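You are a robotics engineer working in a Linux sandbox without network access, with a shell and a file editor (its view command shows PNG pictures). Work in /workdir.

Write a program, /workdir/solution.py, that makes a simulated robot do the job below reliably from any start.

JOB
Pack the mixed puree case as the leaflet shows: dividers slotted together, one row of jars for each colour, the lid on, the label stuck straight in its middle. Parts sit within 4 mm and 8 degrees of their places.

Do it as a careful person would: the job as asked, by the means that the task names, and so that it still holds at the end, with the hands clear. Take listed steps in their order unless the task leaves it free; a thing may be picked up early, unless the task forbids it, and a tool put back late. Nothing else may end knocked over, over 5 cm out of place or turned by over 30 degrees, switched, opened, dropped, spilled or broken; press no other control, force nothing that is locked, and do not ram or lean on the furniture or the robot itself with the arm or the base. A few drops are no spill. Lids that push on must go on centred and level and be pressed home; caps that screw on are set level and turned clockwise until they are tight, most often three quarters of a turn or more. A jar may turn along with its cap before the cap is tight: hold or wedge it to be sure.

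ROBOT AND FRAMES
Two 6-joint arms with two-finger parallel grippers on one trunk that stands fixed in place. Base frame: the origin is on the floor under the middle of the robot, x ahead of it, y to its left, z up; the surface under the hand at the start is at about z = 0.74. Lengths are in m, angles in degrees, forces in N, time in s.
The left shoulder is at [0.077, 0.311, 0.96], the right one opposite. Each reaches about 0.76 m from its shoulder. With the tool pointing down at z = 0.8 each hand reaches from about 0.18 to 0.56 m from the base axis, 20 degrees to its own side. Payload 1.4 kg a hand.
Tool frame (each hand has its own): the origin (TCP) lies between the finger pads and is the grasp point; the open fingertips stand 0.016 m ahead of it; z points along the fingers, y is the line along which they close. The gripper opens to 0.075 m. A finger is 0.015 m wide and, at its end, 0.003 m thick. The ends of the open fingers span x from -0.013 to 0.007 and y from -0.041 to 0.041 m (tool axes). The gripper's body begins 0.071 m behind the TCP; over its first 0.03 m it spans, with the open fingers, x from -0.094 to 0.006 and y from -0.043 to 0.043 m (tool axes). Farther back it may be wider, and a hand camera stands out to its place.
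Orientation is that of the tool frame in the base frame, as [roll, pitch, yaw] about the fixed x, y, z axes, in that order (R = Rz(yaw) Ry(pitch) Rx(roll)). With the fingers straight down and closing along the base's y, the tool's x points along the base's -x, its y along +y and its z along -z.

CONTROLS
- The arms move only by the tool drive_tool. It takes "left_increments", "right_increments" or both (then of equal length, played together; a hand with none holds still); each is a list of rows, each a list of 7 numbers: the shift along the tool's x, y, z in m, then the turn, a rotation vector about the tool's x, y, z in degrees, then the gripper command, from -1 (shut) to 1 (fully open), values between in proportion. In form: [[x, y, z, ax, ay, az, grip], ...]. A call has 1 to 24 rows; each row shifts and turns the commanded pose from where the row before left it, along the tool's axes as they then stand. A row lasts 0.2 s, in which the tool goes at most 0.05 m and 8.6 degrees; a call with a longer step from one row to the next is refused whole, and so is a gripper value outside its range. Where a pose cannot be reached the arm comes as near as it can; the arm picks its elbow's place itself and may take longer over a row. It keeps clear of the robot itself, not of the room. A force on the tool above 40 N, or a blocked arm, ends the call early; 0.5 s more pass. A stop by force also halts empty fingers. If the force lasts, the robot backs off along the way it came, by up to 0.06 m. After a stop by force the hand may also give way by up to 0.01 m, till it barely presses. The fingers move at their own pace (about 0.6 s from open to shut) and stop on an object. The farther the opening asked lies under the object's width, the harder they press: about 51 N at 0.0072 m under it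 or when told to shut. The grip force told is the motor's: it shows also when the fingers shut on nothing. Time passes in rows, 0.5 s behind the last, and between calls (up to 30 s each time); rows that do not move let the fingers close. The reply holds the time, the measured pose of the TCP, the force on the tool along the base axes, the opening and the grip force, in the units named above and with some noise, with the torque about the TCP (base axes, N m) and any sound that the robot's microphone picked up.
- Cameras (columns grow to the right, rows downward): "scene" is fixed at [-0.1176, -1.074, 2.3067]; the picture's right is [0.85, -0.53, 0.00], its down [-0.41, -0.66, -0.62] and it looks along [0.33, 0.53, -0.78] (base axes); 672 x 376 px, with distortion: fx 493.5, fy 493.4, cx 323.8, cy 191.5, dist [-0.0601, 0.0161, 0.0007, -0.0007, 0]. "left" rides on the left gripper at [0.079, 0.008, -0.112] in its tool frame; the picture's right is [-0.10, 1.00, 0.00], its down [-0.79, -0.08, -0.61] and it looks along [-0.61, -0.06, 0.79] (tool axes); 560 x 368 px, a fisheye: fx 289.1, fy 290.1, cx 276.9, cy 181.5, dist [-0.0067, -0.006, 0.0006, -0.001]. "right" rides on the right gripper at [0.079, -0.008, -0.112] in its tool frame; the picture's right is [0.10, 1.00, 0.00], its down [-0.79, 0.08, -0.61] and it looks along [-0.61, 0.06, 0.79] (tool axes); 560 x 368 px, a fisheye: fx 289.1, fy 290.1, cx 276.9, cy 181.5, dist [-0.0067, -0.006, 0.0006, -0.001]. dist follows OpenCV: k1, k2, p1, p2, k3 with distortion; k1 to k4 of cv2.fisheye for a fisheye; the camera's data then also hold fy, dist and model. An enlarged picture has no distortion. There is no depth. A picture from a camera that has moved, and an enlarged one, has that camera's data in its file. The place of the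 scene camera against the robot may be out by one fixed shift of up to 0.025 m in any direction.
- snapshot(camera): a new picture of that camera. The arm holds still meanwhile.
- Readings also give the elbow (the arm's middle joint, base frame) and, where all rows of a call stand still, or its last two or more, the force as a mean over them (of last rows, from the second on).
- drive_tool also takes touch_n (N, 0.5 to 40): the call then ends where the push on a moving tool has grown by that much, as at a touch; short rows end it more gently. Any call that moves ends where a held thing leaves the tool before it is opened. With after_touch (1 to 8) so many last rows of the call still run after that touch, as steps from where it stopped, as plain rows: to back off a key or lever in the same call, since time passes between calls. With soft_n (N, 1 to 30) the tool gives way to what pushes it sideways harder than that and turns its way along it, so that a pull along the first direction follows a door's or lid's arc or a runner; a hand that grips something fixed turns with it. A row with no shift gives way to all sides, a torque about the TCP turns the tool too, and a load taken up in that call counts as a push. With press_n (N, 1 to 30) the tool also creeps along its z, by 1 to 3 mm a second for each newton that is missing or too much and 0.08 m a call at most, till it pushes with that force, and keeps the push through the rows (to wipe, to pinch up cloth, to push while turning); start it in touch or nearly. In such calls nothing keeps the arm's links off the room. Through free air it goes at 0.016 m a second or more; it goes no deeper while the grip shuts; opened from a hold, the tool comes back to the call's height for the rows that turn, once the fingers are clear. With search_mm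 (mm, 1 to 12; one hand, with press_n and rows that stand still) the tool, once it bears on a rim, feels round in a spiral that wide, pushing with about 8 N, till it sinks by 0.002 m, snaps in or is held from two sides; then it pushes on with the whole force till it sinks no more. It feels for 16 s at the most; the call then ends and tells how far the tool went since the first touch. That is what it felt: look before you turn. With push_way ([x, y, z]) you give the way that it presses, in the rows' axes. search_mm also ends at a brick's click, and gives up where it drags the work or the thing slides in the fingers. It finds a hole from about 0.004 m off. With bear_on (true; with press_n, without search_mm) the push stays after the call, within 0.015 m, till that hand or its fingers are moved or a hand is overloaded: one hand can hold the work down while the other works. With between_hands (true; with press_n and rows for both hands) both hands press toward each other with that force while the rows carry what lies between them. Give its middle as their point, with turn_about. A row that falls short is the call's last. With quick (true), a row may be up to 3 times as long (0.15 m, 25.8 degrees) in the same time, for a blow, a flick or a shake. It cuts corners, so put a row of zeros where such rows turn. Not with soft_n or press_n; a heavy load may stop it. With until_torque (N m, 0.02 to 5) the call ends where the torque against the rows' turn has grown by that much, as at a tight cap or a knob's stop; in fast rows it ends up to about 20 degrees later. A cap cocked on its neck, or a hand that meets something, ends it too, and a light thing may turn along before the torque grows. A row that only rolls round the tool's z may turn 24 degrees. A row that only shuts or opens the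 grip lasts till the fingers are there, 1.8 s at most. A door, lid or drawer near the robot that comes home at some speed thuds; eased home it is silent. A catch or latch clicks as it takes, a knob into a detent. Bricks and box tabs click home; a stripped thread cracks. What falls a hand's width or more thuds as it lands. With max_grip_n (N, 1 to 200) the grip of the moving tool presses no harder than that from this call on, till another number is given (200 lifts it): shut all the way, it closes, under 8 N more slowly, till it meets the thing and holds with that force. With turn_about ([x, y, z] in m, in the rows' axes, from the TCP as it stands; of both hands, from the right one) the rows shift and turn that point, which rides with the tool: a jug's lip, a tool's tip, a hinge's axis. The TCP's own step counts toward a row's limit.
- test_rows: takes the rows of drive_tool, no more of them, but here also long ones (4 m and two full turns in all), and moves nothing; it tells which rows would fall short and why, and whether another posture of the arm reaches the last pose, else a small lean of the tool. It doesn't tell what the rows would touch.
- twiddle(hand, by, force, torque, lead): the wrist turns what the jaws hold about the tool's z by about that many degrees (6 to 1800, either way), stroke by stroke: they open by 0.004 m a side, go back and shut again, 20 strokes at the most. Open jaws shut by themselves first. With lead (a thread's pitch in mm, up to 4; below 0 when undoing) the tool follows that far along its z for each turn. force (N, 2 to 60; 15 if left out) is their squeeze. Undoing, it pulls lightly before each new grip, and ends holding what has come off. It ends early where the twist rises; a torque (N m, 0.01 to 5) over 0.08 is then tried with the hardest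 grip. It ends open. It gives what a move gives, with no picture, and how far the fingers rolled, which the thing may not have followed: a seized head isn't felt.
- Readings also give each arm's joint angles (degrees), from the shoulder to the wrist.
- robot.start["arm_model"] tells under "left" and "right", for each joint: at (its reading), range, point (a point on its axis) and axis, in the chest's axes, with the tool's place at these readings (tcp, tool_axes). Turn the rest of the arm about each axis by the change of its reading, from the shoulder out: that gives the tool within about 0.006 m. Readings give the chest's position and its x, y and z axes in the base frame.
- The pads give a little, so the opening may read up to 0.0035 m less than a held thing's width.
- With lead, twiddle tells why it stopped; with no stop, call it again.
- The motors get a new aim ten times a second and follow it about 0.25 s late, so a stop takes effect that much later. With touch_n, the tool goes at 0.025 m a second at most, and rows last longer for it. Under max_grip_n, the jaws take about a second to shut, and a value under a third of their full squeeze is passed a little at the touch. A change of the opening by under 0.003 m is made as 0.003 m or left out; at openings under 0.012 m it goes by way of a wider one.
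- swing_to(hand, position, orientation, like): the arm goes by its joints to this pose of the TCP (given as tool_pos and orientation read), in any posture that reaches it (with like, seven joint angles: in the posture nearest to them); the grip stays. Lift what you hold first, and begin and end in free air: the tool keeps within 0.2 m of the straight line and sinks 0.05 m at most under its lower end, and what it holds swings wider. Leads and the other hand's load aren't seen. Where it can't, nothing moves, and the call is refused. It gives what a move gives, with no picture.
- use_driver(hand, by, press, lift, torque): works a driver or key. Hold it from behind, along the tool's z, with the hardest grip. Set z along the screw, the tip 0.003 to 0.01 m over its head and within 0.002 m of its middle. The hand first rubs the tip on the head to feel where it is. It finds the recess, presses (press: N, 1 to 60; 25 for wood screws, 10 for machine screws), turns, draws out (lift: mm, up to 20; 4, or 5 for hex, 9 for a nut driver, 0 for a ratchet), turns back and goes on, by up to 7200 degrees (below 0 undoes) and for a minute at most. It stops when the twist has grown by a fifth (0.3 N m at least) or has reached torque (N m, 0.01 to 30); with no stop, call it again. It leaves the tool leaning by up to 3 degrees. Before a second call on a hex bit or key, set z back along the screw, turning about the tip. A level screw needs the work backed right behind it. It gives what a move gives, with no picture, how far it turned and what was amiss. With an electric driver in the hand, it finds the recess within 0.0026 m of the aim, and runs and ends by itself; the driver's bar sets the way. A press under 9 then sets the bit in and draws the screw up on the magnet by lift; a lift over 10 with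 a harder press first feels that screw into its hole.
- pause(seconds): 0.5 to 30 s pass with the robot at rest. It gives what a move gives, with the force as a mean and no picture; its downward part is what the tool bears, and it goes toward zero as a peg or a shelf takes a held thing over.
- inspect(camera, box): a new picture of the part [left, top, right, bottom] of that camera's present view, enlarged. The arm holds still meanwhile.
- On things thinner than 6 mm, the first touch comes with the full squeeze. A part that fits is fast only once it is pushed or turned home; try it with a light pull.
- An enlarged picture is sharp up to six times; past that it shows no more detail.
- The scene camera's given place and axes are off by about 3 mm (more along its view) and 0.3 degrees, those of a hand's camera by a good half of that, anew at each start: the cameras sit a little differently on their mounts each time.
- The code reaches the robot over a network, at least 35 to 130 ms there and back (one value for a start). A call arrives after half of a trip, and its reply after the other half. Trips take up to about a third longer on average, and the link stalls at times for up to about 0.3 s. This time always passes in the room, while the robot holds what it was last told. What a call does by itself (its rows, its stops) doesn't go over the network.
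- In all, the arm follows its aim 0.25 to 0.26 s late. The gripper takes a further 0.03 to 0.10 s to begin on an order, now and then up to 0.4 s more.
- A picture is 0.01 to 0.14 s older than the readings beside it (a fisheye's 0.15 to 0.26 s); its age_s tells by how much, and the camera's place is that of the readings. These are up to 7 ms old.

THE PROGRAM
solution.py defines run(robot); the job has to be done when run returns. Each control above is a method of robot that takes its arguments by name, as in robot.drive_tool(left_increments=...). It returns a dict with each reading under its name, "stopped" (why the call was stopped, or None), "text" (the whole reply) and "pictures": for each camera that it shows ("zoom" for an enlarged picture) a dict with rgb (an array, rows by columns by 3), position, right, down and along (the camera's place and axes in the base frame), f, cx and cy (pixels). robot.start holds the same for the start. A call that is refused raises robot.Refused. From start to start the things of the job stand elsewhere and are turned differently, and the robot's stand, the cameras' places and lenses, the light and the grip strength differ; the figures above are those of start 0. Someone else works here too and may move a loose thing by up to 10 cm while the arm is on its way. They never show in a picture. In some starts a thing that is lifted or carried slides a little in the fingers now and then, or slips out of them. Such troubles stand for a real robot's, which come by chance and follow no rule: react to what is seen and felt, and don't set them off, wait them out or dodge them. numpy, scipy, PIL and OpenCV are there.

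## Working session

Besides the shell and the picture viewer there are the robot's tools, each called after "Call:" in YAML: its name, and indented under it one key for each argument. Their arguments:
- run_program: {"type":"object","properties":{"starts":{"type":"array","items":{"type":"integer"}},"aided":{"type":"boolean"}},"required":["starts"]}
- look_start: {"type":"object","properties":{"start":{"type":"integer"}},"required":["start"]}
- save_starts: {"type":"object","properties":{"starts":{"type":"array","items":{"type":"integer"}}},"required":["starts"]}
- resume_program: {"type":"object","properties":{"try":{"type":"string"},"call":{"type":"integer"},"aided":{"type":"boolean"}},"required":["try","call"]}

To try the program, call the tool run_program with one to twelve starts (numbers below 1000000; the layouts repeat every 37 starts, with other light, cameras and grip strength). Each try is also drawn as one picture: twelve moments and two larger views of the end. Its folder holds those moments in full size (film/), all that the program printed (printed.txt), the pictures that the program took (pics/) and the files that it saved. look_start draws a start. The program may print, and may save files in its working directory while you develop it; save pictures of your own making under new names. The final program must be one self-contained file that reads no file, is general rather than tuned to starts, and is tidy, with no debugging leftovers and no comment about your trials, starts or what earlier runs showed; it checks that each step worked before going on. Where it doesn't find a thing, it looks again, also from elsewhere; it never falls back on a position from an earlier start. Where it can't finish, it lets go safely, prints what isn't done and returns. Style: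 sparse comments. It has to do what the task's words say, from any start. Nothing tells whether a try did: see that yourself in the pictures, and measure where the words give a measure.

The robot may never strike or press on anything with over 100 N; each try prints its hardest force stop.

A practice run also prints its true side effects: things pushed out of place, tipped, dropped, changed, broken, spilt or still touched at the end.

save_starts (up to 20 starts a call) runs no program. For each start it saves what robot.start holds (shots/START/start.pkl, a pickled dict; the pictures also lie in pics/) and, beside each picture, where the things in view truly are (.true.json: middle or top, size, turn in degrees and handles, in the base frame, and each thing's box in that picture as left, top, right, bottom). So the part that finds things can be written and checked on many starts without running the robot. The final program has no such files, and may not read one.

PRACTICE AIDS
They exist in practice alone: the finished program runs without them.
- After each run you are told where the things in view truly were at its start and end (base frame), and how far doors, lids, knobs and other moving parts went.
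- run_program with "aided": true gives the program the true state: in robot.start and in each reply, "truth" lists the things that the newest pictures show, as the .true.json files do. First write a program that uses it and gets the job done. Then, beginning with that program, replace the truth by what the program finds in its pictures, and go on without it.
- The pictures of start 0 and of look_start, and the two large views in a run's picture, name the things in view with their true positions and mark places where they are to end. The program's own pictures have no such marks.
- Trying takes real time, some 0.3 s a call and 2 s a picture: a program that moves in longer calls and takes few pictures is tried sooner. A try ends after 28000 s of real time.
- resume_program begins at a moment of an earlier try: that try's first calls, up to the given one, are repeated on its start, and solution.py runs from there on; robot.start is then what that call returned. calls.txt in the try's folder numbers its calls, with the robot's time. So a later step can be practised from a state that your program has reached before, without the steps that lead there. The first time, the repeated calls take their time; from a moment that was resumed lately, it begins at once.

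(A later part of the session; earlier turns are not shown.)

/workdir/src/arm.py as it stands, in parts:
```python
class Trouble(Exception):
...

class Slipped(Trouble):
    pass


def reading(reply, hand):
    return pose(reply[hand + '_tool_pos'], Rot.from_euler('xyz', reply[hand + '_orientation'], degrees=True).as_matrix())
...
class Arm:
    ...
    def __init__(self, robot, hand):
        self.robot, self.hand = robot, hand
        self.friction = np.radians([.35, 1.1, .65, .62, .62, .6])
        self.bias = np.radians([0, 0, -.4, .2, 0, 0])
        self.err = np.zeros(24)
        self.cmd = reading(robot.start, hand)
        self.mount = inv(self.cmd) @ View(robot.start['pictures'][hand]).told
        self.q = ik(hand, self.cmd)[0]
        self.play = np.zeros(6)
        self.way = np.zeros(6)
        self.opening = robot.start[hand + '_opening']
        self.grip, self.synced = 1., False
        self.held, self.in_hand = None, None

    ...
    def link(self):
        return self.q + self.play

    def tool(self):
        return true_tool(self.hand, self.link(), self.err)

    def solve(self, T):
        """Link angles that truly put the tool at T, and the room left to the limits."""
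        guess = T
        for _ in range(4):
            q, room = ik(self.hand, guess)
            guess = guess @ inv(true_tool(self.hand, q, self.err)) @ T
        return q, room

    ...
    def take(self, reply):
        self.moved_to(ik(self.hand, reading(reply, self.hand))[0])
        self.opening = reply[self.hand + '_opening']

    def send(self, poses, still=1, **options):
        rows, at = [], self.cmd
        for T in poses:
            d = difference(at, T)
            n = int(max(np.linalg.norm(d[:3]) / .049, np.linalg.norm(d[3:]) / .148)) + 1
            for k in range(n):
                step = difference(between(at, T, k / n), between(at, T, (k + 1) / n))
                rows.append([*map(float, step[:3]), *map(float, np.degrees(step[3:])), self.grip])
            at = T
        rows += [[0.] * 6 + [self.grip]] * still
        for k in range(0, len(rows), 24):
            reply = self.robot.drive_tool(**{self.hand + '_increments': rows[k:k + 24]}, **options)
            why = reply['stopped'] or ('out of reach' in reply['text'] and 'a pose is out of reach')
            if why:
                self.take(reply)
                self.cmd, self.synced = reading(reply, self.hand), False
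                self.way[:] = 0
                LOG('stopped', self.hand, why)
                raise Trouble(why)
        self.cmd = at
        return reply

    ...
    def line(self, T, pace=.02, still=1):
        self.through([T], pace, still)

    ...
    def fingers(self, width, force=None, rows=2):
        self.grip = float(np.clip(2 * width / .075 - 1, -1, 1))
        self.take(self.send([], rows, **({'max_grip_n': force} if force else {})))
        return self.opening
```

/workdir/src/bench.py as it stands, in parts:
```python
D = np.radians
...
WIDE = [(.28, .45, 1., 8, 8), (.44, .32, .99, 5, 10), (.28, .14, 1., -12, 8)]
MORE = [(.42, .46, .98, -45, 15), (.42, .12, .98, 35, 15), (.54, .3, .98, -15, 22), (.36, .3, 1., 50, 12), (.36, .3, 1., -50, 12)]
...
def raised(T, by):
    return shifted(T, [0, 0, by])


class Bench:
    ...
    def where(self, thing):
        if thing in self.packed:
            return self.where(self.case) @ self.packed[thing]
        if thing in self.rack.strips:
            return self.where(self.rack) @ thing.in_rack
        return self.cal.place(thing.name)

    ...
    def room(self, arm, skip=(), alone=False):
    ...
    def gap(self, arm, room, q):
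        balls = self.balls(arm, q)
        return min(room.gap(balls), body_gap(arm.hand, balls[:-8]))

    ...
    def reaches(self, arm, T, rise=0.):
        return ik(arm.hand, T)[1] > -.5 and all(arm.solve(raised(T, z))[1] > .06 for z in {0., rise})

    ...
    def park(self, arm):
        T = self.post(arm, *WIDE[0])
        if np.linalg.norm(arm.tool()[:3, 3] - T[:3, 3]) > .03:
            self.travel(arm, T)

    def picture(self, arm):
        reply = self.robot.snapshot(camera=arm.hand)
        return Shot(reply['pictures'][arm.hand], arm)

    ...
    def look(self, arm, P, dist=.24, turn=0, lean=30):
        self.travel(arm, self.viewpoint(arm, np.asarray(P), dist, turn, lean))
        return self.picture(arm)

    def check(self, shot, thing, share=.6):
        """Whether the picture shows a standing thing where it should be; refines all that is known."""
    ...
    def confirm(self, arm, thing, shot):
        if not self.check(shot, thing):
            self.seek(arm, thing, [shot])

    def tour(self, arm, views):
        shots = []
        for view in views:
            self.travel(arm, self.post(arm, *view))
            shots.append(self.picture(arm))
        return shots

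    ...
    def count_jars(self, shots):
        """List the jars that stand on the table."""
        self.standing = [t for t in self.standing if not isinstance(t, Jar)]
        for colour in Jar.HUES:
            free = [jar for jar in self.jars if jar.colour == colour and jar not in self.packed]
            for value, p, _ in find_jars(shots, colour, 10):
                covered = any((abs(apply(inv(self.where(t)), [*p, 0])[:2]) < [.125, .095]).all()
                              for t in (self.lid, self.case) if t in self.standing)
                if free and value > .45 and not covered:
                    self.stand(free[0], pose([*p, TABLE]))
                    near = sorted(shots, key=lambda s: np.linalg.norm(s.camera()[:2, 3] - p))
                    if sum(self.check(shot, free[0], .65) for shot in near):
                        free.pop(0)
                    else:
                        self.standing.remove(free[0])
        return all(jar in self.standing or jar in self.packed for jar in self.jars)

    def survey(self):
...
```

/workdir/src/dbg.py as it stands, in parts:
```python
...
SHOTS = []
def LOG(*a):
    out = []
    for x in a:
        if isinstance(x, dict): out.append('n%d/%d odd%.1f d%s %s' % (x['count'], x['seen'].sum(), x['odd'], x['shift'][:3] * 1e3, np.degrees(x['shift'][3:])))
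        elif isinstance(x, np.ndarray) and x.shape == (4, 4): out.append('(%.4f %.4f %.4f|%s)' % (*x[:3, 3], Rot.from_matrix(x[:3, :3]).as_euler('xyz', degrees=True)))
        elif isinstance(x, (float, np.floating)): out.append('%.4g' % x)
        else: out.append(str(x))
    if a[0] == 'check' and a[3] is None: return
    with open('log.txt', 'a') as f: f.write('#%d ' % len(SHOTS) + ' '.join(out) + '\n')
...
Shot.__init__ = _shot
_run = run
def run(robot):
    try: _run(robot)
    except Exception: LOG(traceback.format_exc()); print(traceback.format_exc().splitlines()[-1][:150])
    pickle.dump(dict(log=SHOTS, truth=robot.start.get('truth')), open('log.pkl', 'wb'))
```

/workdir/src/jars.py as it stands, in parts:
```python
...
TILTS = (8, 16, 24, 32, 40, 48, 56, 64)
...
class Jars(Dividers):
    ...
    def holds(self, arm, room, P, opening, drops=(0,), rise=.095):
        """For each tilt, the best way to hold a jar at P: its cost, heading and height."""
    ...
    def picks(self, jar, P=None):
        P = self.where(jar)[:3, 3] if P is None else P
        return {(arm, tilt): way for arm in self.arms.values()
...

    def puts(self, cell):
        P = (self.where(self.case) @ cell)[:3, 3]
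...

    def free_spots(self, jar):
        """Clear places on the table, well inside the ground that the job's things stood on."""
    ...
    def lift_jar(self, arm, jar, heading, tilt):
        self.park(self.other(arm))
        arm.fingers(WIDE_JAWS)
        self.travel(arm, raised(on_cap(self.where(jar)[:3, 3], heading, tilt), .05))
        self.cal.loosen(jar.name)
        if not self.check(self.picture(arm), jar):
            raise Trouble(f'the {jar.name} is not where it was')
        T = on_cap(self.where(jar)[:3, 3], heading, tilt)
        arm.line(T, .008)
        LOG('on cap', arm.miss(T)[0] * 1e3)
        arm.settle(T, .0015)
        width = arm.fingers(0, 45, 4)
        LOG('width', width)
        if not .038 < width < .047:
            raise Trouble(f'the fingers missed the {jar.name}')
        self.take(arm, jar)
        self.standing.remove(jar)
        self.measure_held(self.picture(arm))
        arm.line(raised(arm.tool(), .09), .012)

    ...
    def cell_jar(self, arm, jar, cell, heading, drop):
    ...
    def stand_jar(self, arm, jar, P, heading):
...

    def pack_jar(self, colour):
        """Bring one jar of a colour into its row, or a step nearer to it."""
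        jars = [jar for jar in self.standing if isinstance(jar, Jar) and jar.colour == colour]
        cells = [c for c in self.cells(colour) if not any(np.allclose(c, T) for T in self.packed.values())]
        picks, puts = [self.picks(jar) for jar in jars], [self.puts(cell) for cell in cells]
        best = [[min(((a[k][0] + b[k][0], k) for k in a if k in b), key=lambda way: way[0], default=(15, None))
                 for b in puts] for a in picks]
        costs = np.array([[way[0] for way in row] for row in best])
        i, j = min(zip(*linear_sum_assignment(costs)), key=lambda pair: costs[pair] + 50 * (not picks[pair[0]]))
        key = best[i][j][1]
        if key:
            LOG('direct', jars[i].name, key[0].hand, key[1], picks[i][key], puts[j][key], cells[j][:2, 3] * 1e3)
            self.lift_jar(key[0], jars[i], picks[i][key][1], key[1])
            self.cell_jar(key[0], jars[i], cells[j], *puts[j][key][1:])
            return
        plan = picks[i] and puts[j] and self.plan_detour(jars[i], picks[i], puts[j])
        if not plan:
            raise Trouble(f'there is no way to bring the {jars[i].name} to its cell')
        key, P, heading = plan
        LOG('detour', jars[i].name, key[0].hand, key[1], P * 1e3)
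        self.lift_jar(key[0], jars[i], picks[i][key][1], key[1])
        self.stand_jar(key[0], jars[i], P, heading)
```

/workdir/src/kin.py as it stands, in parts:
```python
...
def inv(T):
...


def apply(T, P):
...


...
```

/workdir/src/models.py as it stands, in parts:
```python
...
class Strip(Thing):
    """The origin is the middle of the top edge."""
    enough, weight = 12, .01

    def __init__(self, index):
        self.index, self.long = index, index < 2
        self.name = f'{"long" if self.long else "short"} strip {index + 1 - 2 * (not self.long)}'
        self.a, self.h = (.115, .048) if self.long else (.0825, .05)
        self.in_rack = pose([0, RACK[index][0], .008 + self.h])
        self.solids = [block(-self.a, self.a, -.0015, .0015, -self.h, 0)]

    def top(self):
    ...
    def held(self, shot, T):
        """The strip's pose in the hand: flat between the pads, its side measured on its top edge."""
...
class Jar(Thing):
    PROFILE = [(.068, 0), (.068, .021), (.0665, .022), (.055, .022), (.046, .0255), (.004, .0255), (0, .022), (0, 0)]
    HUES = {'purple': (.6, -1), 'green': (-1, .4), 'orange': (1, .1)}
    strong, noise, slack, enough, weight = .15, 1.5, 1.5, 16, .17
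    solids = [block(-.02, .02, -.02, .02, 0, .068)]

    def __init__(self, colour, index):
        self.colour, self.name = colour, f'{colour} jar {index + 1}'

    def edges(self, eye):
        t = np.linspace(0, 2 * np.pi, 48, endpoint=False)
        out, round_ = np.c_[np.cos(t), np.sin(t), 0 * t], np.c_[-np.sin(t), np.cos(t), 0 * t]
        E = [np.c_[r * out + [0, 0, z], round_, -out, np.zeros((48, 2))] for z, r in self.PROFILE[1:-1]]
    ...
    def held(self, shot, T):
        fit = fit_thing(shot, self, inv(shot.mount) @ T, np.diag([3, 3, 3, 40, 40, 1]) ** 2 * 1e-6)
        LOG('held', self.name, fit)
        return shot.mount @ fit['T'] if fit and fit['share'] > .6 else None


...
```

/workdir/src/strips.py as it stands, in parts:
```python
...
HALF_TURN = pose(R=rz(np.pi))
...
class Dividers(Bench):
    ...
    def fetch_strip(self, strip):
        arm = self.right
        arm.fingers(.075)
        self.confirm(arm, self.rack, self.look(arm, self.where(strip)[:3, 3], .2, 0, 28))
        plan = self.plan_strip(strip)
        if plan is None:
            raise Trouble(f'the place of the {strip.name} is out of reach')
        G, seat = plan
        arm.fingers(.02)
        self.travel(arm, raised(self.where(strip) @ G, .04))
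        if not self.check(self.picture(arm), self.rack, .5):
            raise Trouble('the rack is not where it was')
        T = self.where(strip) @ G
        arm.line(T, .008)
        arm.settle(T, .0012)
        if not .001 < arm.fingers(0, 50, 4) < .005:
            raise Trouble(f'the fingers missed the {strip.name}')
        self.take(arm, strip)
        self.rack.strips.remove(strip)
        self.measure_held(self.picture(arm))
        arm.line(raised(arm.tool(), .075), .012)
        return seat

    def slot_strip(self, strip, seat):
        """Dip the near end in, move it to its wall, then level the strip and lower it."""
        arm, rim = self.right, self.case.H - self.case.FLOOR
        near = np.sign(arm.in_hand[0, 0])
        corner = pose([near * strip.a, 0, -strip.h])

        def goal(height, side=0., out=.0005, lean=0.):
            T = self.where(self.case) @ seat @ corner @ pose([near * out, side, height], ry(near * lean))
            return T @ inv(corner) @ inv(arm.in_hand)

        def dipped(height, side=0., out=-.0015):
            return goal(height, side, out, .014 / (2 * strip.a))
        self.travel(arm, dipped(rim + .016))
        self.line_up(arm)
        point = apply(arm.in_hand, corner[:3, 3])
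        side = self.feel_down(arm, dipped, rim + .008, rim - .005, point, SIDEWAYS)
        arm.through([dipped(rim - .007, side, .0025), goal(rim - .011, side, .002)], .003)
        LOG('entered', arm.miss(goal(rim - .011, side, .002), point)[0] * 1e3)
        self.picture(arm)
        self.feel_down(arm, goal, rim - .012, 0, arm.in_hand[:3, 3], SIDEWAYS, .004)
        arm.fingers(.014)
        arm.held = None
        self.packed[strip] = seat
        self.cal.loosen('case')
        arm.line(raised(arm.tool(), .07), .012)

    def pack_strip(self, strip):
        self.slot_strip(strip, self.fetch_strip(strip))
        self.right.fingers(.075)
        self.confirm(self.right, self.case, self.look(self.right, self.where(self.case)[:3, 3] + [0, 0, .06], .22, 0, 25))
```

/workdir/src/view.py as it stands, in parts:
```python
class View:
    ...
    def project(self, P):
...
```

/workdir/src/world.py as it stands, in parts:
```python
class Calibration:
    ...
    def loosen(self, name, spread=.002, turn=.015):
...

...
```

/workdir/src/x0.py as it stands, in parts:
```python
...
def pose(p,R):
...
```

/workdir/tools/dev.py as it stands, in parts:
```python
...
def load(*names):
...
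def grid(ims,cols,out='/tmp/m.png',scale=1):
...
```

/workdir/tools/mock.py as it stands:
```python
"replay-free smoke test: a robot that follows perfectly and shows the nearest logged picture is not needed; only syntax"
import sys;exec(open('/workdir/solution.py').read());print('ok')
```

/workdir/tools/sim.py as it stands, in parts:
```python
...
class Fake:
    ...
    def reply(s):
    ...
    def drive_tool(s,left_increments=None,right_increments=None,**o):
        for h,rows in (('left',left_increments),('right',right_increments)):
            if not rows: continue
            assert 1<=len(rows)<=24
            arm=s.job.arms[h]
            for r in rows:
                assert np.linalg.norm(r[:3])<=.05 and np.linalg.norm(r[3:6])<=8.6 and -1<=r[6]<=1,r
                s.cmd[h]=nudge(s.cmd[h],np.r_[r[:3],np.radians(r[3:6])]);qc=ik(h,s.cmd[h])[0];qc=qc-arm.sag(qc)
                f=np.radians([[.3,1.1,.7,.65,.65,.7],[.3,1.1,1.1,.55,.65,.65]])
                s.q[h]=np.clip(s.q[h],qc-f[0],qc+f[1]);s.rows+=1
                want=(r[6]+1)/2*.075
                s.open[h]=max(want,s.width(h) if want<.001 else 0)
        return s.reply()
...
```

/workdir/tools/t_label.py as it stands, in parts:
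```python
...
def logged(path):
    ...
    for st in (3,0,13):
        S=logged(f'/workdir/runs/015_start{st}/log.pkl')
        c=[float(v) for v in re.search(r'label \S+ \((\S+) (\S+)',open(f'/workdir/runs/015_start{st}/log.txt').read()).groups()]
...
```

View /tmp/m.png

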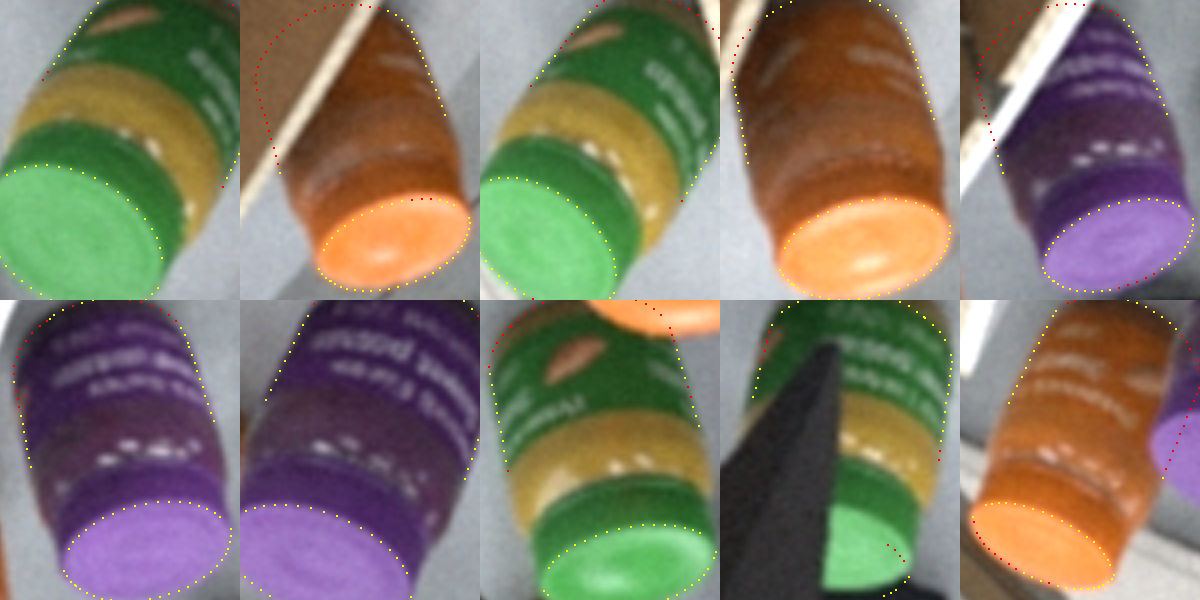

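```bash
cd /workdir && python3 - <<'E'
p='/workdir/src/bench.py';s=open(p).read()
s=s.replace("self.check(shot, free[0], .65)","self.check(shot, free[0], .6)")
s=s.replace("""    def picture(self, arm):
""","""    def withdraw(self, arm):
        \"\"\"Lift a hand straight up until it is clear of everything.\"\"\"
        for _ in range(6):
            T = raised(arm.tool(), .025)
            if self.gap(arm, self.room(arm, alone=True), arm.link()) > .02 or not self.reaches(arm, T):
                return
            arm.line(T, .008)

    def picture(self, arm):
""")
open(p,'w').write(s)

p='/workdir/src/models.py';s=open(p).read()
s=s.replace("""40, 40, 1]) ** 2 * 1e-6)
        LOG('held', self.name, fit)
        return shot.mount @ fit['T'] if fit and fit['share'] > .6 else None""","""40, 40, 1]) ** 2 * 1e-6)
        LOG('held', self.name, fit)
        return shot.mount @ fit['T'] if fit and fit['share'] > .5 else None""")
s=s.replace("    enough, weight = 12, .01\n","    enough, weight, width = 12, .01, .0023\n")
s=s.replace("    strong, noise, slack, enough, weight = .15, 1.5, 1.5, 16, .17\n","    strong, noise, slack, enough, weight, width = .15, 1.5, 1.5, 16, .17, .044\n")
open(p,'w').write(s)

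p='/workdir/src/arm.py';s=open(p).read()
s=s.replace("""            if why:
                self.take(reply)
""","""            if self.held and reply[self.hand + '_opening'] < .5 * self.held.width:
                LOG('note', 'lost', self.held.name, why)
                why, self.lost, self.held = f'the {self.held.name} slipped out', self.held, None
            if why:
                self.take(reply)
""")
s=s.replace("self.held, self.in_hand = None, None","self.held = self.in_hand = self.lost = None")
s=s.replace("""class Slipped(Trouble):
    pass


""","")
open(p,'w').write(s)

p='/workdir/src/strips.py';s=open(p).read()
s=s.replace("""        G, seat = plan
""","""        G = plan[0]
""").replace("""        arm.line(raised(arm.tool(), .075), .012)
        return seat
""","""        arm.line(raised(arm.tool(), .075), .012)
""")
s=s.replace("""    def slot_strip(self, strip, seat):
        \"\"\"Dip the near end in, move it to its wall, then level the strip and lower it.\"\"\"
        arm, rim = self.right, self.case.H - self.case.FLOOR
""","""    def slot_strip(self, strip):
        \"\"\"Dip the near end in, move it to its wall, then level the strip and lower it.\"\"\"
        arm, rim = self.right, self.case.H - self.case.FLOOR
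        seat = max((self.seat(strip) @ F for F in (pose(), HALF_TURN)),
                   key=lambda T: arm.solve(raised(self.where(self.case) @ T @ inv(arm.in_hand), .05))[1])
""")
a=s.index("    def pack_strip(")
s=s[:a]+"""    def pack_strip(self):
        strip = next(s for s in self.strips if s not in self.packed)
        if not self.right.held:
            self.fetch_strip(strip)
        self.slot_strip(strip)
        self.right.fingers(.075)
        self.confirm(self.right, self.case, self.look(self.right, self.where(self.case)[:3, 3] + [0, 0, .06], .22, 0, 25))
"""
open(p,'w').write(s)

p='/workdir/src/jars.py';s=open(p).read()
s=s.replace("if not self.check(self.picture(arm), jar):","if not self.check(self.picture(arm), jar, .55):")
s=s.replace("""    def pack_jar(self, colour):
        \"\"\"Bring one jar of a colour into its row, or a step nearer to it.\"\"\"
        jars = [jar for jar in self.standing if isinstance(jar, Jar) and jar.colour == colour]
        cells = [c for c in self.cells(colour) if not any(np.allclose(c, T) for T in self.packed.values())]
""","""    def open_cells(self, colour):
        return [c for c in self.cells(colour) if not any(np.allclose(c, T) for T in self.packed.values())]

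    def unload_jar(self, arm):
        \"\"\"Find a cell, else a free spot, for the jar that a hand still holds.\"\"\"
        jar, axis = arm.held, arm.in_hand[:3, 2]
        key = arm, min(TILTS, key=lambda tilt: abs(D(tilt) - np.arctan2(-axis[0], -axis[2])))
        ways = [(puts[key], cell) for cell in self.open_cells(jar.colour) for puts in [self.puts(cell)] if key in puts]
        if ways and self.troubles < 3:
            way, cell = min(ways, key=lambda w: w[0])
            return self.cell_jar(arm, jar, cell, *way[1:])
        for P in sorted(self.free_spots(jar), key=lambda P: np.linalg.norm(P - arm.tool()[:3, 3])):
            there = self.picks(jar, P)
            if key in there:
                return self.stand_jar(arm, jar, P, there[key][1])
        raise Trouble(f'there is nowhere to put the {jar.name}')

    def pack_jar(self):
        \"\"\"Bring the next jar into its row, or a step nearer to it.\"\"\"
        for arm in self.arms.values():
            if arm.held:
                return self.unload_jar(arm)
        colour = next(jar.colour for jar in self.jars if jar not in self.packed)
        jars = [jar for jar in self.standing if isinstance(jar, Jar) and jar.colour == colour]
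        if not jars:
            raise Trouble(f'a {colour} jar is not to be seen')
        cells = self.open_cells(colour)
""")
open(p,'w').write(s)

open('/workdir/src/job.py','w').write('''

class Job(Jars):
    def take_stock(self):
        """Get clear, then look anew at whatever may have changed."""
        for arm in self.arms.values():
            self.withdraw(arm)
        for arm in self.arms.values():
            self.park(arm)
        free = [arm for arm in (self.right, self.left) if not arm.held]
        shots = []
        for arm in free:
            arm.fingers(.075)
            self.cal.loosen('case', .004, .03)
            shots.append(self.look(arm, self.where(self.case)[:3, 3] + [0, 0, .06], .27, 0, 35))
            self.confirm(arm, self.case, shots[-1])
            if len(free) == 2:
                shots += self.tour(arm, WIDE + MORE[:2])
            self.park(arm)
        if len(free) == 2:
            self.count_jars(shots)

    def insist(self, step, progress, goal):
        """Repeat a step until the goal is reached; after trouble, take stock and go on."""
        self.troubles, shaken = 0, False
        for _ in range(60):
            before = progress()
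            if before == goal:
                return
            try:
                if shaken:
                    self.take_stock()
                shaken = False
                step()
            except (Trouble, self.robot.Refused) as why:
                LOG('note', 'trouble', str(why))
                self.troubles, shaken = self.troubles + 1, True
                if self.troubles > 5:
                    raise
            if progress() > before:
                self.troubles = 0
        raise Trouble('the work does not get on')

    def work(self):
        self.survey()
        self.park(self.left)
        self.insist(self.pack_strip, lambda: len(self.packed), 5)
        self.insist(self.pack_jar, lambda: len(self.packed), 17)
''')
open('/workdir/src/x3.py','w').write('''

def run(robot):
    global JOB
    job = JOB = Job(robot)
    job.work()
    job.park(job.left)
    job.right.fingers(.075)
    job.look(job.right, job.where(job.case)[:3, 3] + [0, 0, .05], .22, 0, 20)
''')
p='/workdir/src/dbg.py';s=open(p).read()
s=s.replace("""    pickle.dump(dict(log=SHOTS""","""    if 'JOB' in globals(): save_state(JOB, 'state.pkl')
    pickle.dump(dict(log=SHOTS""")
s=s.replace("_run = run\n","""def save_state(job, path):
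    n = lambda t: t and t.name
    arms = {h: {k: (n(v) if k in ('held', 'lost') else v) for k, v in vars(a).items() if k != 'robot'} for h, a in job.arms.items()}
    pickle.dump(dict(arms=arms, cal=(job.cal.slots, job.cal.x, job.cal.P), standing=[n(t) for t in job.standing], rack=[n(t) for t in job.rack.strips],
                     packed={n(t): T for t, T in job.packed.items()}, rest={k: v for k, v in vars(job).items() if isinstance(v, (np.ndarray, float, int))}), open(path, 'wb'))
def load_state(robot, path):
    S = pickle.load(open(path, 'rb'))
    def init(a, robot, hand): a.robot = robot; vars(a).update(S['arms'][hand])
    Arm.__init__ = init
    job = Job(robot); job.jars = [Jar(c, i) for c in Jar.HUES for i in range(4)]
    by = {t.name: t for t in job.jars + job.strips + [job.case, job.rack, job.lid, job.label]}; by[None] = None
    job.cal.slots, job.cal.x, job.cal.P = S['cal']; vars(job).update(S['rest'])
    job.standing = [by[n] for n in S['standing']]; job.rack.strips = [by[n] for n in S['rack']]; job.packed = {by[n]: T for n, T in S['packed'].items()}
    for a in job.arms.values(): a.held, a.lost = by[a.held], by[a.lost]
    return job
_run = run
""")
s=s.replace("elif isinstance(x, (float, np.floating))","elif isinstance(x, tuple): out.append('(' + ' '.join('%.3g' % v for v in x) + ')')\n        elif isinstance(x, (float, np.floating))")
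open(p,'w').write(s)
E
echo 'cd /workdir; tools/build.sh kin view track shot arm world find models room bench strips jars job "$@" dbg && python3 tools/mock.py' > tools/b.sh
sed -i 's/f=np.radians(\[\[.3,1.1,.7,.65,.65,.7\],\[.3,1.1,1.1,.55,.65,.65\]\])/f=np.radians([[.35,1.1,.2,.9,.65,.6],[.35,1.1,1.1,.4,.65,.6]])/' tools/sim.py
tools/b.sh x3 && python3 tools/sim.py 0
```

```text
ok
0 [484. -66.] -89 ok | calls 562 pics 97 detours 0 drops [0, 0, 0, 3, 0, 0, 0, 0, 0, 0, 6, 6] 33s
```

Call:
run_program:
  starts: [0,16,1]
  aided: true

```text
start 0: the program ran to its end; ended at 1216 s after 690 calls; force stops 0; side effects: purple jar broken; picture: runs/029_start0/film.png
truly, at the start (base frame, m): puree case middle [0.484, -0.066, 0.777], turned -89.0 degrees; long divider strip middle [0.332, -0.307, 0.772], turned -94.0 degrees; long divider strip middle [0.362, -0.308, 0.772], turned -94.0 degrees; short divider strip middle [0.391, -0.31, 0.773], turned -94.0 degrees; short divider strip middle [0.421, -0.312, 0.773], turned -94.0 degrees; short divider strip middle [0.451, -0.314, 0.773], turned -94.0 degrees; puree jar middle [0.385, 0.372, 0.774], turned 77.0 degrees; puree jar middle [0.639, 0.192, 0.774], turned -55.0 degrees; puree jar middle [0.348, 0.119, 0.774], turned -125.0 degrees; puree jar middle [0.454, 0.104, 0.774], turned -73.0 degrees; puree jar middle [0.472, 0.402, 0.774], turned -42.0 degrees; puree jar middle [0.552, 0.262, 0.774], turned 167.0 degrees; puree jar middle [0.44, 0.272, 0.774], turned 44.0 degrees; puree jar middle [0.544, 0.172, 0.774], turned -94.0 degrees; puree jar middle [0.581, 0.363, 0.774], turned 158.0 degrees; puree jar middle [0.357, 0.259, 0.774], turned 7.0 degrees
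truly, at the end (base frame, m): puree case middle [0.472, -0.068, 0.777], turned -89.0 degrees; long divider strip middle [0.5, -0.069, 0.77], turned 91.0 degrees; long divider strip middle [0.444, -0.069, 0.77], turned 91.0 degrees; short divider strip middle [0.472, -0.126, 0.769], turned 1.0 degrees; short divider strip middle [0.472, -0.069, 0.769], turned 1.0 degrees; short divider strip middle [0.471, -0.012, 0.769], turned 0.0 degrees; puree jar middle [0.385, 0.372, 0.774], turned 77.0 degrees; puree jar middle [0.639, 0.192, 0.774], turned -55.0 degrees; puree jar middle [0.348, 0.119, 0.774], turned -125.0 degrees; puree jar middle [0.454, 0.104, 0.774], turned -73.0 degrees; puree jar middle [0.472, 0.402, 0.774], turned -42.0 degrees; puree jar middle [0.552, 0.262, 0.774], turned 167.0 degrees; puree jar middle [0.44, 0.272, 0.774], turned 44.0 degrees; puree jar middle [0.544, 0.172, 0.774], turned -94.0 degrees; puree jar middle [0.527, 0.019, 0.778], turned 120.0 degrees; puree jar middle [0.527, -0.039, 0.778], turned -22.0 degrees
<run_path>.Trouble: a purple jar is not to be seen

start 16: the program ran to its end; ended at 1505 s after 988 calls; force stops 0; side effects: none; picture: runs/029_start16/film.png
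truly, at the start (base frame, m): puree case middle [0.499, -0.128, 0.777], turned -86.0 degrees; long divider strip middle [0.339, -0.388, 0.772], turned -92.0 degrees; long divider strip middle [0.369, -0.389, 0.772], turned -92.0 degrees; short divider strip middle [0.399, -0.39, 0.773], turned -92.0 degrees; short divider strip middle [0.429, -0.391, 0.773], turned -92.0 degrees; short divider strip middle [0.459, -0.392, 0.773], turned -92.0 degrees; puree jar middle [0.552, 0.279, 0.774], turned -173.0 degrees; puree jar middle [0.65, 0.036, 0.774], turned 43.0 degrees; puree jar middle [0.35, 0.153, 0.774], turned 67.0 degrees; puree jar middle [0.35, -0.061, 0.774], turned 29.0 degrees; puree jar middle [0.452, 0.412, 0.774], turned -61.0 degrees; puree jar middle [0.556, 0.149, 0.774], turned 161.0 degrees; puree jar middle [0.391, 0.254, 0.774], turned 145.0 degrees; puree jar middle [0.659, -0.096, 0.774], turned 154.0 degrees; puree jar middle [0.58, 0.418, 0.774], turned 10.0 degrees; puree jar middle [0.432, 0.1, 0.774], turned -78.0 degrees
truly, at the end (base frame, m): puree case middle [0.492, -0.104, 0.777], turned -88.0 degrees; long divider strip middle [0.521, -0.102, 0.77], turned 92.0 degrees; long divider strip middle [0.463, -0.104, 0.77], turned 92.0 degrees; short divider strip middle [0.494, -0.16, 0.769], turned 2.0 degrees; short divider strip middle [0.492, -0.103, 0.769], turned 1.0 degrees; short divider strip middle [0.49, -0.045, 0.769], turned 2.0 degrees; puree jar middle [0.552, 0.279, 0.774], turned -173.0 degrees; puree jar middle [0.65, 0.036, 0.774], turned 43.0 degrees; puree jar middle [0.35, 0.153, 0.774], turned 67.0 degrees; puree jar middle [0.35, -0.061, 0.774], turned 29.0 degrees; puree jar middle [0.495, -0.187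, 0.778], turned -127.0 degrees; puree jar middle [0.49, -0.072, 0.778], turned 131.0 degrees; puree jar middle [0.488, -0.018, 0.778], turned 78.0 degrees; puree jar middle [0.659, -0.096, 0.774], turned 154.0 degrees; puree jar middle [0.548, -0.073, 0.778], turned -44.0 degrees; puree jar middle [0.549, -0.13, 0.778], turned -110.0 degrees
<run_path>.Trouble: the green jar 4 is not where it was

start 1: the program ran to its end; ended at 744 s after 424 calls; force stops 0; side effects: none; picture: runs/029_start1/film.png
truly, at the start (base frame, m): puree case middle [0.477, -0.153, 0.777], turned 179.0 degrees; long divider strip middle [0.248, -0.398, 0.772], turned -89.0 degrees; long divider strip middle [0.278, -0.397, 0.772], turned -89.0 degrees; short divider strip middle [0.308, -0.397, 0.773], turned -89.0 degrees; short divider strip middle [0.338, -0.396, 0.773], turned -89.0 degrees; short divider strip middle [0.368, -0.396, 0.773], turned -89.0 degrees; puree jar middle [0.261, 0.265, 0.774], turned 54.0 degrees; puree jar middle [0.39, 0.066, 0.774], turned 88.0 degrees; puree jar middle [0.445, 0.169, 0.774], turned -21.0 degrees; puree jar middle [0.26, -0.019, 0.774], turned 20.0 degrees; puree jar middle [0.415, 0.437, 0.774], turned 136.0 degrees; puree jar middle [0.551, 0.062, 0.774], turned -138.0 degrees; puree jar middle [0.336, 0.167, 0.774], turned 143.0 degrees; puree jar middle [0.299, 0.075, 0.774], turned 122.0 degrees; puree jar middle [0.428, 0.311, 0.774], turned 160.0 degrees; puree jar middle [0.28, 0.402, 0.774], turned 118.0 degrees
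truly, at the end (base frame, m): puree case middle [0.498, -0.065, 0.777], turned -179.0 degrees; long divider strip middle [0.5, -0.094, 0.77], turned 1.0 degrees; long divider strip middle [0.499, -0.037, 0.77], turned 1.0 degrees; short divider strip middle [0.442, -0.066, 0.769], turned 91.0 degrees; short divider strip middle [0.499, -0.065, 0.769], turned 91.0 degrees; short divider strip middle [0.371, -0.396, 0.773], turned -90.0 degrees; puree jar middle [0.261, 0.265, 0.774], turned 54.0 degrees; puree jar middle [0.39, 0.066, 0.774], turned 88.0 degrees; puree jar middle [0.445, 0.169, 0.774], turned -21.0 degrees; puree jar middle [0.26, -0.019, 0.774], turned 20.0 degrees; puree jar middle [0.415, 0.437, 0.774], turned 136.0 degrees; puree jar middle [0.551, 0.062, 0.774], turned -138.0 degrees; puree jar middle [0.336, 0.167, 0.774], turned 143.0 degrees; puree jar middle [0.299, 0.075, 0.774], turned 122.0 degrees; puree jar middle [0.428, 0.311, 0.774], turned 160.0 degrees; puree jar middle [0.28, 0.402, 0.774], turned 118.0 degrees
<run_path>.Trouble: the place of the short strip 3 is out of reach
```

```bash
cd /workdir && cat > tools/brief.sh <<'E'
#!/bin/bash
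# brief.sh RUN_DIR [pattern]
grep -E " (${2:-note|direct|detour|stopped|width|entered}) " $1/log.txt | cut -c1-${3:-130}
E
chmod +x tools/brief.sh; for s in 0 16 1; do echo == $s; tools/brief.sh runs/029_start$s; done
```

```text
== 0
#22 entered [-0.  -0.6 -2.6]
#28 entered [ 0.7 -1.1  0.1]
#34 entered [-0.5 -0.2 -1.9]
#38 note trouble the rack is not where it was
#54 entered [-1.  -1.1 -0.6]
#60 entered [-1.2 -0.2  0.1]
#62 direct purple jar 3 right 16 (0.499 0.355 0) (0.74 0.407 0) [-28.5 -57. ]
#63 width 0.0442
#66 direct purple jar 1 left 32 (0.601 -0.139 0) (1.21 -0.632 0) [ 28.5 -57. ]
#67 width 0.0448
#70 direct purple jar 4 left 24 (0.347 0.12 0) (3.14 -0.897 0.009) [ 85.5 -57. ]
#71 width 0.0442
#72 note trouble a pose is out of reach
#73 note trouble a pose is out of reach
#74 note trouble a pose is out of reach
#77 direct purple jar 4 right 32 (0.61 1.02 0) (1.87 0.771 0) [ 85.5 -57. ]
#78 width 0.0438
#80 note caught purple jar 4 0.06942 (0 0)
#80 note caught purple jar 4 0.07013 (0.002 0)
#81 direct purple jar 2 left 56 (1.72 -0.861 0) (3.29 -0.773 0.006) [-85.5 -57. ]
#82 width 0.0482
#82 note trouble the fingers missed the purple jar 2
#94 note trouble a purple jar is not to be seen
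#106 note trouble a purple jar is not to be seen
#118 note trouble a purple jar is not to be seen
#130 note trouble a purple jar is not to be seen
#142 note trouble a purple jar is not to be seen
== 16
#22 entered [-2.  -1.6 -2.8]
#28 entered [-1.6 -0.7 -1.5]
#34 entered [-0.2 -0.1  0.7]
#40 entered [-0.5 -0.5  0.6]
#46 entered [-0.2 -0.1 -1.1]
#48 direct purple jar 1 right 24 (0.356 0.823 0) (1.22 0.289 0) [-28.5 -57. ]
#49 width 0.0442
#52 direct purple jar 4 left 40 (0.957 0.227 0) (1.57 -0.693 0) [ 28.5 -57. ]
#53 width 0.0442
#55 note caught purple jar 4 0.04641 (0 0)
#56 direct purple jar 2 right 40 (1.04 0.621 0) (2.3 -0.701 0) [-85.5 -57. ]
#57 width 0.044
#59 note caught purple jar 2 0.06868 (0 0)
#60 direct purple jar 3 left 32 (0.61 0.268 0) (3.59 -0.794 0.009) [ 85.5 -57. ]
#61 width 0.0442
#64 direct green jar 2 left 24 (0.337 -0.142 0) (1.24 -1.19 0) [85.5 -0. ]
#65 width 0.0442
#68 direct green jar 3 left 32 (0.591 -0.297 0) (1.01 -0.743 0) [28.5 -0. ]
#69 width 0.0442
#71 note caught green jar 3 0.04455 (0 0)
#71 note caught green jar 3 0.04495 (0.002 0)
#71 note caught green jar 3 0.04427 (-0.002 0)
#71 note caught green jar 3 0.04365 (0 0.002)
#71 note caught green jar 3 0.04297 (0 -0.002)
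#71 note trouble the green jar 3 is caught on its way
#73 note caught green jar 3 0.05737 (0 0)
#73 note caught green jar 3 0.05532 (0.002 0)
#73 note caught green jar 3 0.03728 (-0.002 0)
#73 note caught green jar 3 0.03795 (0 0.002)
#73 note caught green jar 3 0.03526 (0 -0.002)
#73 note trouble the green jar 3 is caught on its way
#75 note caught green jar 3 0.03772 (0 0)
#75 note caught green jar 3 0.03611 (0.002 0)
#75 note caught green jar 3 0.03319 (-0.002 0)
#75 note caught green jar 3 0.03727 (0 0.002)
#76 direct green jar 1 left 48 (1.12 0.282 0) (1.95 -1.2 0) [-85.5  -0. ]
#77 width 0.044
#79 note caught green jar 1 0.06931 (0 0)
#79 note lost green jar 1 stopped in row 2 (left hand): the held thing left the tool; the commanded pose is now the measured one
#79 stopped left the green jar 1 slipped out
#79 note trouble the green jar 1 slipped out
#91 direct green jar 4 left 48 (1.12 0.67 0) (1.98 -1.2 0) [-85.5  -0. ]
#92 note trouble the green jar 4 is not where it was
#104 direct green jar 4 left 48 (1.12 0.667 0) (1.98 -1.2 0) [-85.5  -0. ]
#105 note trouble the green jar 4 is not where it was
#117 direct green jar 4 left 48 (1.12 0.664 0) (1.98 -1.2 0) [-85.5  -0. ]
#118 note trouble the green jar 4 is not where it was
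#130 direct green jar 4 left 48 (1.12 0.664 0) (1.98 -1.2 0) [-85.5  -0. ]
#131 note trouble the green jar 4 is not where it was
#143 direct green jar 4 left 48 (1.12 0.612 0) (1.99 -1.2 0) [-85.5  -0. ]
#144 note trouble the green jar 4 is not where it was
== 1
#22 entered [-4.9 -1.2 -3.8]
#28 entered [-0.   0.2  0.6]
#34 entered [1.  0.3 0.4]
#40 entered [ 0.2 -0.3  1.6]
#43 note trouble the place of the short strip 3 is out of reach
#56 note trouble the place of the short strip 3 is out of reach
#69 note trouble the place of the short strip 3 is out of reach
#82 note trouble the place of the short strip 3 is out of reach
#95 note trouble the place of the short strip 3 is out of reach
#108 note trouble the place of the short strip 3 is out of reach
```

```bash
cd /workdir && cat > tools/pics.py <<'E'
"""pics.py RUN_DIR cols scale k k k  (k = the #index of the log: picture k is the last one taken at #k)"""
from t_label import *
L=pickle.load(open('/workdir/runs/'+sys.argv[1]+'/log.pkl','rb'))['log'];ims=[]
for k in sys.argv[4:]:
    im=np.array(L[int(k)-1]['pic']['rgb']).copy();cv2.putText(im,k,(5,25),0,.9,(255,255,0),2);ims.append(im)
grid(ims,int(sys.argv[2]),scale=float(sys.argv[3]))
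E
cd tools; python3 pics.py 029_start16 3 .7 70 71 78 79 81 92; grep -E '^#(70|71) ' ../runs/029_start16/log.txt | cut -c1-100 | head -40 | tr '\n' ' '
```

```text
#70 held green jar 3 n43/74 odd2.2 d[ 4.6 -3.7 -2.6] [-0.8 -0.8  0. ] #71 held green jar 3 n56/72 odd1.6 d[ 3.  -2.6 -1.7] [-1.6 -0.1  0. ] #71 check left case n80/100 odd2.1 d[-0.3 -1.4  1.5] [-0.   0.2  0.1] #71 sink 72.1 [ 1.7 -1.7  2.9] #71 sink 80.1 [-0.4  0.  -5.1] #71 sink 72.1 [ 1.6 -1.9  1. ] #71 sink 73.1 [-1.3 -0.7  0. ] #71 sink 70.2 [ 0.6  1.2 -1.1] #71 sink 67.4 [ 0.  -0.6 -2.3] #71 sink 62.2 [-0.8  0.4 -1.1] #71 sink 58.6 [-2.9  1.6 -1.5] #71 sink 59.3 [-0.7  1.8 -2.2] #71 sink 55.6 [-1.   1.6  1.5] #71 sink 54.3 [ 0.4  2.  -1.2] #71 sink 54.2 [-0.3  1.7 -1.2] #71 sink 49.8 [ 2.5 -1.3  3.3] #71 sink 49.6 [-0.2 -1.6 -0.6] #71 sink 48.4 [ 1.  -0.7  0.7] #71 sink 46.6 [-0.   0.3 -1.5] #71 sink 46.2 [-4.7  4.6 -5.1] #71 sink 45.4 [-6.6  6.3 -6.2] #71 sink 44.6 [-6.4  6.1 -6.2] #71 note caught green jar 3 0.04455 (0 0) #71 sink 50.9 [ 0.1  2.9 -1.4] #71 sink 50.5 [ 0.5  2.6 -1. ] #71 sink 46.4 [-0.7  3.  -0.8] #71 sink 46.6 [-0.6  2.7 -1.1] #71 sink 46.6 [-0.7  2.7 -1.1] #71 sink 45.6 [-1.1  3.1 -4.1] #71 sink 45.6 [-1.4  2.7 -7. ] #71 sink 45.7 [-3.6  4.3 -7. ] #71 sink 45.0 [-3.8  3.3 -6.3] #71 note caught green jar 3 0.04495 (0.002 0) #71 sink 46.3 [ 0.5  0.4 -0.3] #71 sink 45.4 [ 0.8  0.4 -3.5] #71 sink 44.9 [-0.4  2.6 -6.5] #71 sink 44.3 [-5.1  5.7 -6.4] #71 note caught green jar 3 0.04427 (-0.002 0) #71 sink 47.1 [-1.6  3.4  2.2] #71 sink 46.7 [-1.4  3.2  2.5] 
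```

View /tmp/m.png

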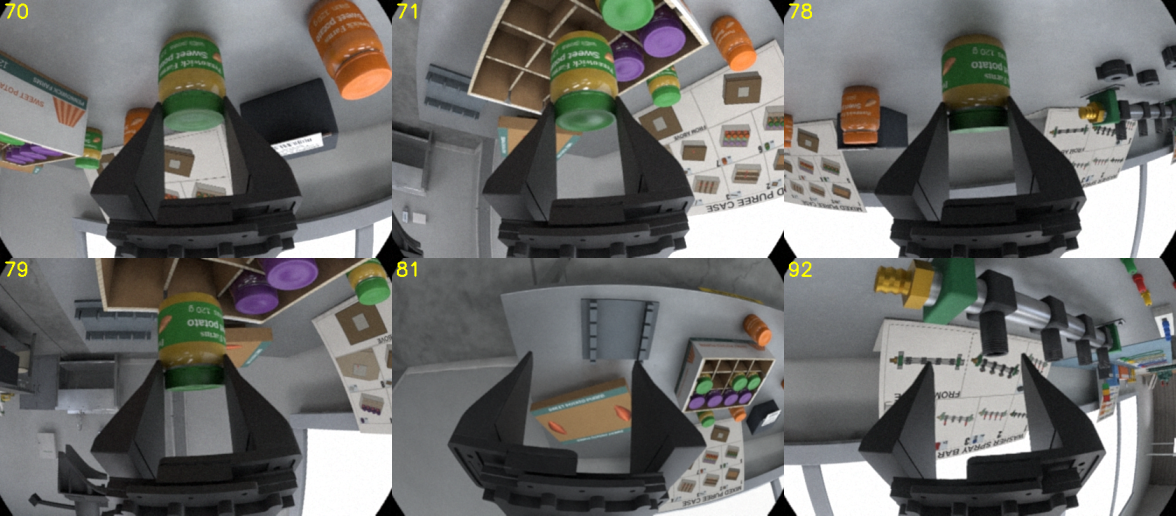

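```bash
cd /workdir
cd tools; cat > t_slip.py <<'E'
from t_label import *
ims=[]
for path in sys.argv[1:]:
  S=logged('/workdir/runs/'+path+'/log.pkl');ref={}
  for k,s in enumerate(S):
    n=s.e['held'].get(s.hand,[None])[0]
    if n is None: ref.pop(s.hand,None);continue
    if s.hand not in ref or ref[s.hand][0]!=n: ref[s.hand]=(n,s);continue
    a=ref[s.hand][1];T=inv(a.mount)@a.e['in_hand']
    if 'jar' in n: P=[[.0255*np.cos(t),.0255*np.sin(t),z] for t in np.linspace(0,6.28,40) for z in (.008,.04)]
    else: P=[[x,y,0] for x in (-.08,.08) for y in (-.0013,.0013)];P=[[x,y,0] for x in np.linspace(-.08,.08,60) for y in (-.0013,.0013)]
    m=np.zeros((a.h,a.w),np.uint8);uv=a.project(apply(T,P));uv=uv[(uv[:,1]>-30)&(uv[:,1]<(150 if 'strip' in n else 400))];cv2.fillPoly(m,[cv2.convexHull(uv.astype(np.int32))],1)
    m=cv2.erode(m,np.ones((9,9) if 'jar' in n else (3,3)))*(a.free>0).astype(np.uint8)
    def hp(s): l=np.log(s.rgb.mean(2)+.08);return np.clip(128+150*(l-cv2.GaussianBlur(l,(0,0),4)),0,255).astype(np.uint8)
    A,B=hp(a),hp(s);ys,xs=np.nonzero(m)
    best=max((np.corrcoef(A[ys,xs],B[np.clip(ys+dy,0,a.h-1),xs+dx])[0,1],dx,dy) for dx in range(-3,4) for dy in range(-15,16))
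    print(path,k+1,n,'ncc0 %.2f'%np.corrcoef(A[ys,xs],B[ys,xs])[0,1],'best %.2f %d %d'%best) if best[1:]!=(0,0) or best[0]<.6 else print('.',end='')
E
python3 t_slip.py 029_start0 029_start16 029_start1 027_start0 027_start16 026_start0; grep -E '^#(71|72|73|74|75|81|82) ' ../runs/029_start0/log.txt | grep -v sink| cut -c1-120
```

```text
029_start0 22 long strip 1 ncc0 0.43 best 0.52 -1 -1
029_start0 23 long strip 1 ncc0 0.40 best 0.54 -1 -1
029_start0 28 long strip 2 ncc0 0.24 best 0.41 -2 15
029_start0 29 long strip 2 ncc0 0.15 best 0.37 -3 -1
029_start0 34 short strip 1 ncc0 -0.22 best 0.10 -1 -15
029_start0 35 short strip 1 ncc0 -0.20 best 0.21 -1 -15
029_start0 54 short strip 2 ncc0 0.28 best 0.70 -3 -15
029_start0 55 short strip 2 ncc0 0.32 best 0.68 -3 -15
029_start0 60 short strip 3 ncc0 0.98 best 0.98 0 -1
029_start0 61 short strip 3 ncc0 0.98 best 0.99 0 -1
...029_start0 80 purple jar 4 ncc0 0.54 best 0.54 -1 -1
029_start16 22 long strip 1 ncc0 0.32 best 0.44 -2 14
029_start16 23 long strip 1 ncc0 0.23 best 0.40 3 -15
029_start16 28 long strip 2 ncc0 0.25 best 0.43 -2 15
029_start16 29 long strip 2 ncc0 0.14 best 0.33 3 -15
029_start16 34 short strip 1 ncc0 0.84 best 0.87 -1 2
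029_start16 35 short strip 1 ncc0 0.88 best 0.91 -2 10
029_start16 40 short strip 2 ncc0 0.89 best 0.89 0 -1
029_start16 41 short strip 2 ncc0 0.92 best 0.92 0 -1
029_start16 46 short strip 3 ncc0 0.84 best 0.85 1 -7
029_start16 47 short strip 3 ncc0 0.92 best 0.93 -1 7
029_start16 51 purple jar 1 ncc0 0.58 best 0.58 0 0
.029_start16 59 purple jar 2 ncc0 0.57 best 0.57 0 0
029_start16 63 purple jar 3 ncc0 0.57 best 0.57 0 0
..029_start16 73 green jar 3 ncc0 0.32 best 0.43 -2 0
029_start16 75 green jar 3 ncc0 0.20 best 0.34 3 15
.029_start1 22 long strip 1 ncc0 0.46 best 0.46 0 0
029_start1 23 long strip 1 ncc0 0.44 best 0.44 0 0
029_start1 28 long strip 2 ncc0 0.30 best 0.43 -3 -12
029_start1 29 long strip 2 ncc0 0.17 best 0.43 -3 -14
..029_start1 40 short strip 2 ncc0 0.67 best 0.72 0 -1
029_start1 41 short strip 2 ncc0 0.62 best 0.66 0 -1
027_start0 22 long strip 1 ncc0 0.08 best 0.45 -3 -1
027_start0 23 long strip 1 ncc0 -0.01 best 0.42 -3 -1
027_start0 28 long strip 2 ncc0 0.27 best 0.36 -3 -1
027_start0 29 long strip 2 ncc0 0.15 best 0.32 -3 -1
..027_start0 40 short strip 2 ncc0 0.46 best 0.57 -3 -11
027_start0 41 short strip 2 ncc0 0.49 best 0.57 -3 -12
..027_start16 22 long strip 1 ncc0 0.09 best 0.33 -2 15
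027_start16 23 long strip 1 ncc0 -0.06 best 0.27 -3 15
027_start16 28 long strip 2 ncc0 0.34 best 0.44 -2 15
027_start16 29 long strip 2 ncc0 0.24 best 0.40 3 -15
027_start16 34 short strip 1 ncc0 0.86 best 0.93 1 -11
027_start16 35 short strip 1 ncc0 0.87 best 0.92 -2 8
027_start16 40 short strip 2 ncc0 0.69 best 0.84 -3 15
027_start16 41 short strip 2 ncc0 0.75 best 0.86 -1 2
027_start16 46 short strip 3 ncc0 0.89 best 0.91 -2 14
027_start16 47 short strip 3 ncc0 0.94 best 0.94 0 1
027_start16 51 purple jar 1 ncc0 0.56 best 0.56 0 0
.026_start0 22 long strip 1 ncc0 0.27 best 0.47 -3 -1
026_start0 23 long strip 1 ncc0 0.11 best 0.44 -3 -1
026_start0 28 long strip 2 ncc0 0.33 best 0.34 -3 -1
026_start0 29 long strip 2 ncc0 0.17 best 0.36 -3 -15
..026_start0 40 short strip 2 ncc0 0.64 best 0.72 -1 0
026_start0 41 short strip 2 ncc0 0.67 best 0.71 -1 1
..#71 check left purple jar 4 n56/90 odd0.9 d[-2.7 -0.5  0.2] [ 0. -0.  0.]
#71 on cap [-1.5  1.7  0.2]
#71 width 0.0442
#72 held purple jar 4 n51/68 odd2.0 d[ 4.8 -0.5 -1.4] [-0.3 -2.4  0. ]
#72 note trouble a pose is out of reach
#73 check right case n103/103 odd0.5 d[ 0.7  1.  -0.3] [ 0.   0.  -0.2]
#73 note trouble a pose is out of reach
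#74 check right case n107/107 odd0.6 d[-0.5  0.1 -0.4] [ 0.  0. -0.]
#74 note trouble a pose is out of reach
#75 check right case n106/106 odd0.1 d[ 0.5 -0.1  0.1] [0. 0. 0.]
#81 check right case n44/44 odd1.2 d[-2.2  1.1 -0.1] [ 0.1  0.1 -0.8]
#81 direct purple jar 2 left 56 (1.72 -0.861 0) (3.29 -0.773 0.006) [-85.5 -57. ]
#82 check left purple jar 2 n41/41 odd1.1 d[-0.9  0.6 -1.1] [0.  0.1 0. ]
#82 on cap [-0.8 -1.4 -0.6]
#82 width 0.0482
#82 note trouble the fingers missed the purple jar 2
```

```bash
cd /workdir/tools && cat > t_tmp.py <<'E'
from t_label import *
L=pickle.load(open('/workdir/runs/029_start0/log.pkl','rb'))['log'];ims=[]
for k in (21,22,27,28,33,34,53,54):
    im=np.array(L[k-1]['pic']['rgb'])[0:290,255:325].astype(np.float32);im=255*(im/255)**.7;ims.append(cv2.resize(im,None,fx=2,fy=2,interpolation=cv2.INTER_CUBIC))
grid(ims,8)
E
python3 t_tmp.py
```

```text
(no output)
```

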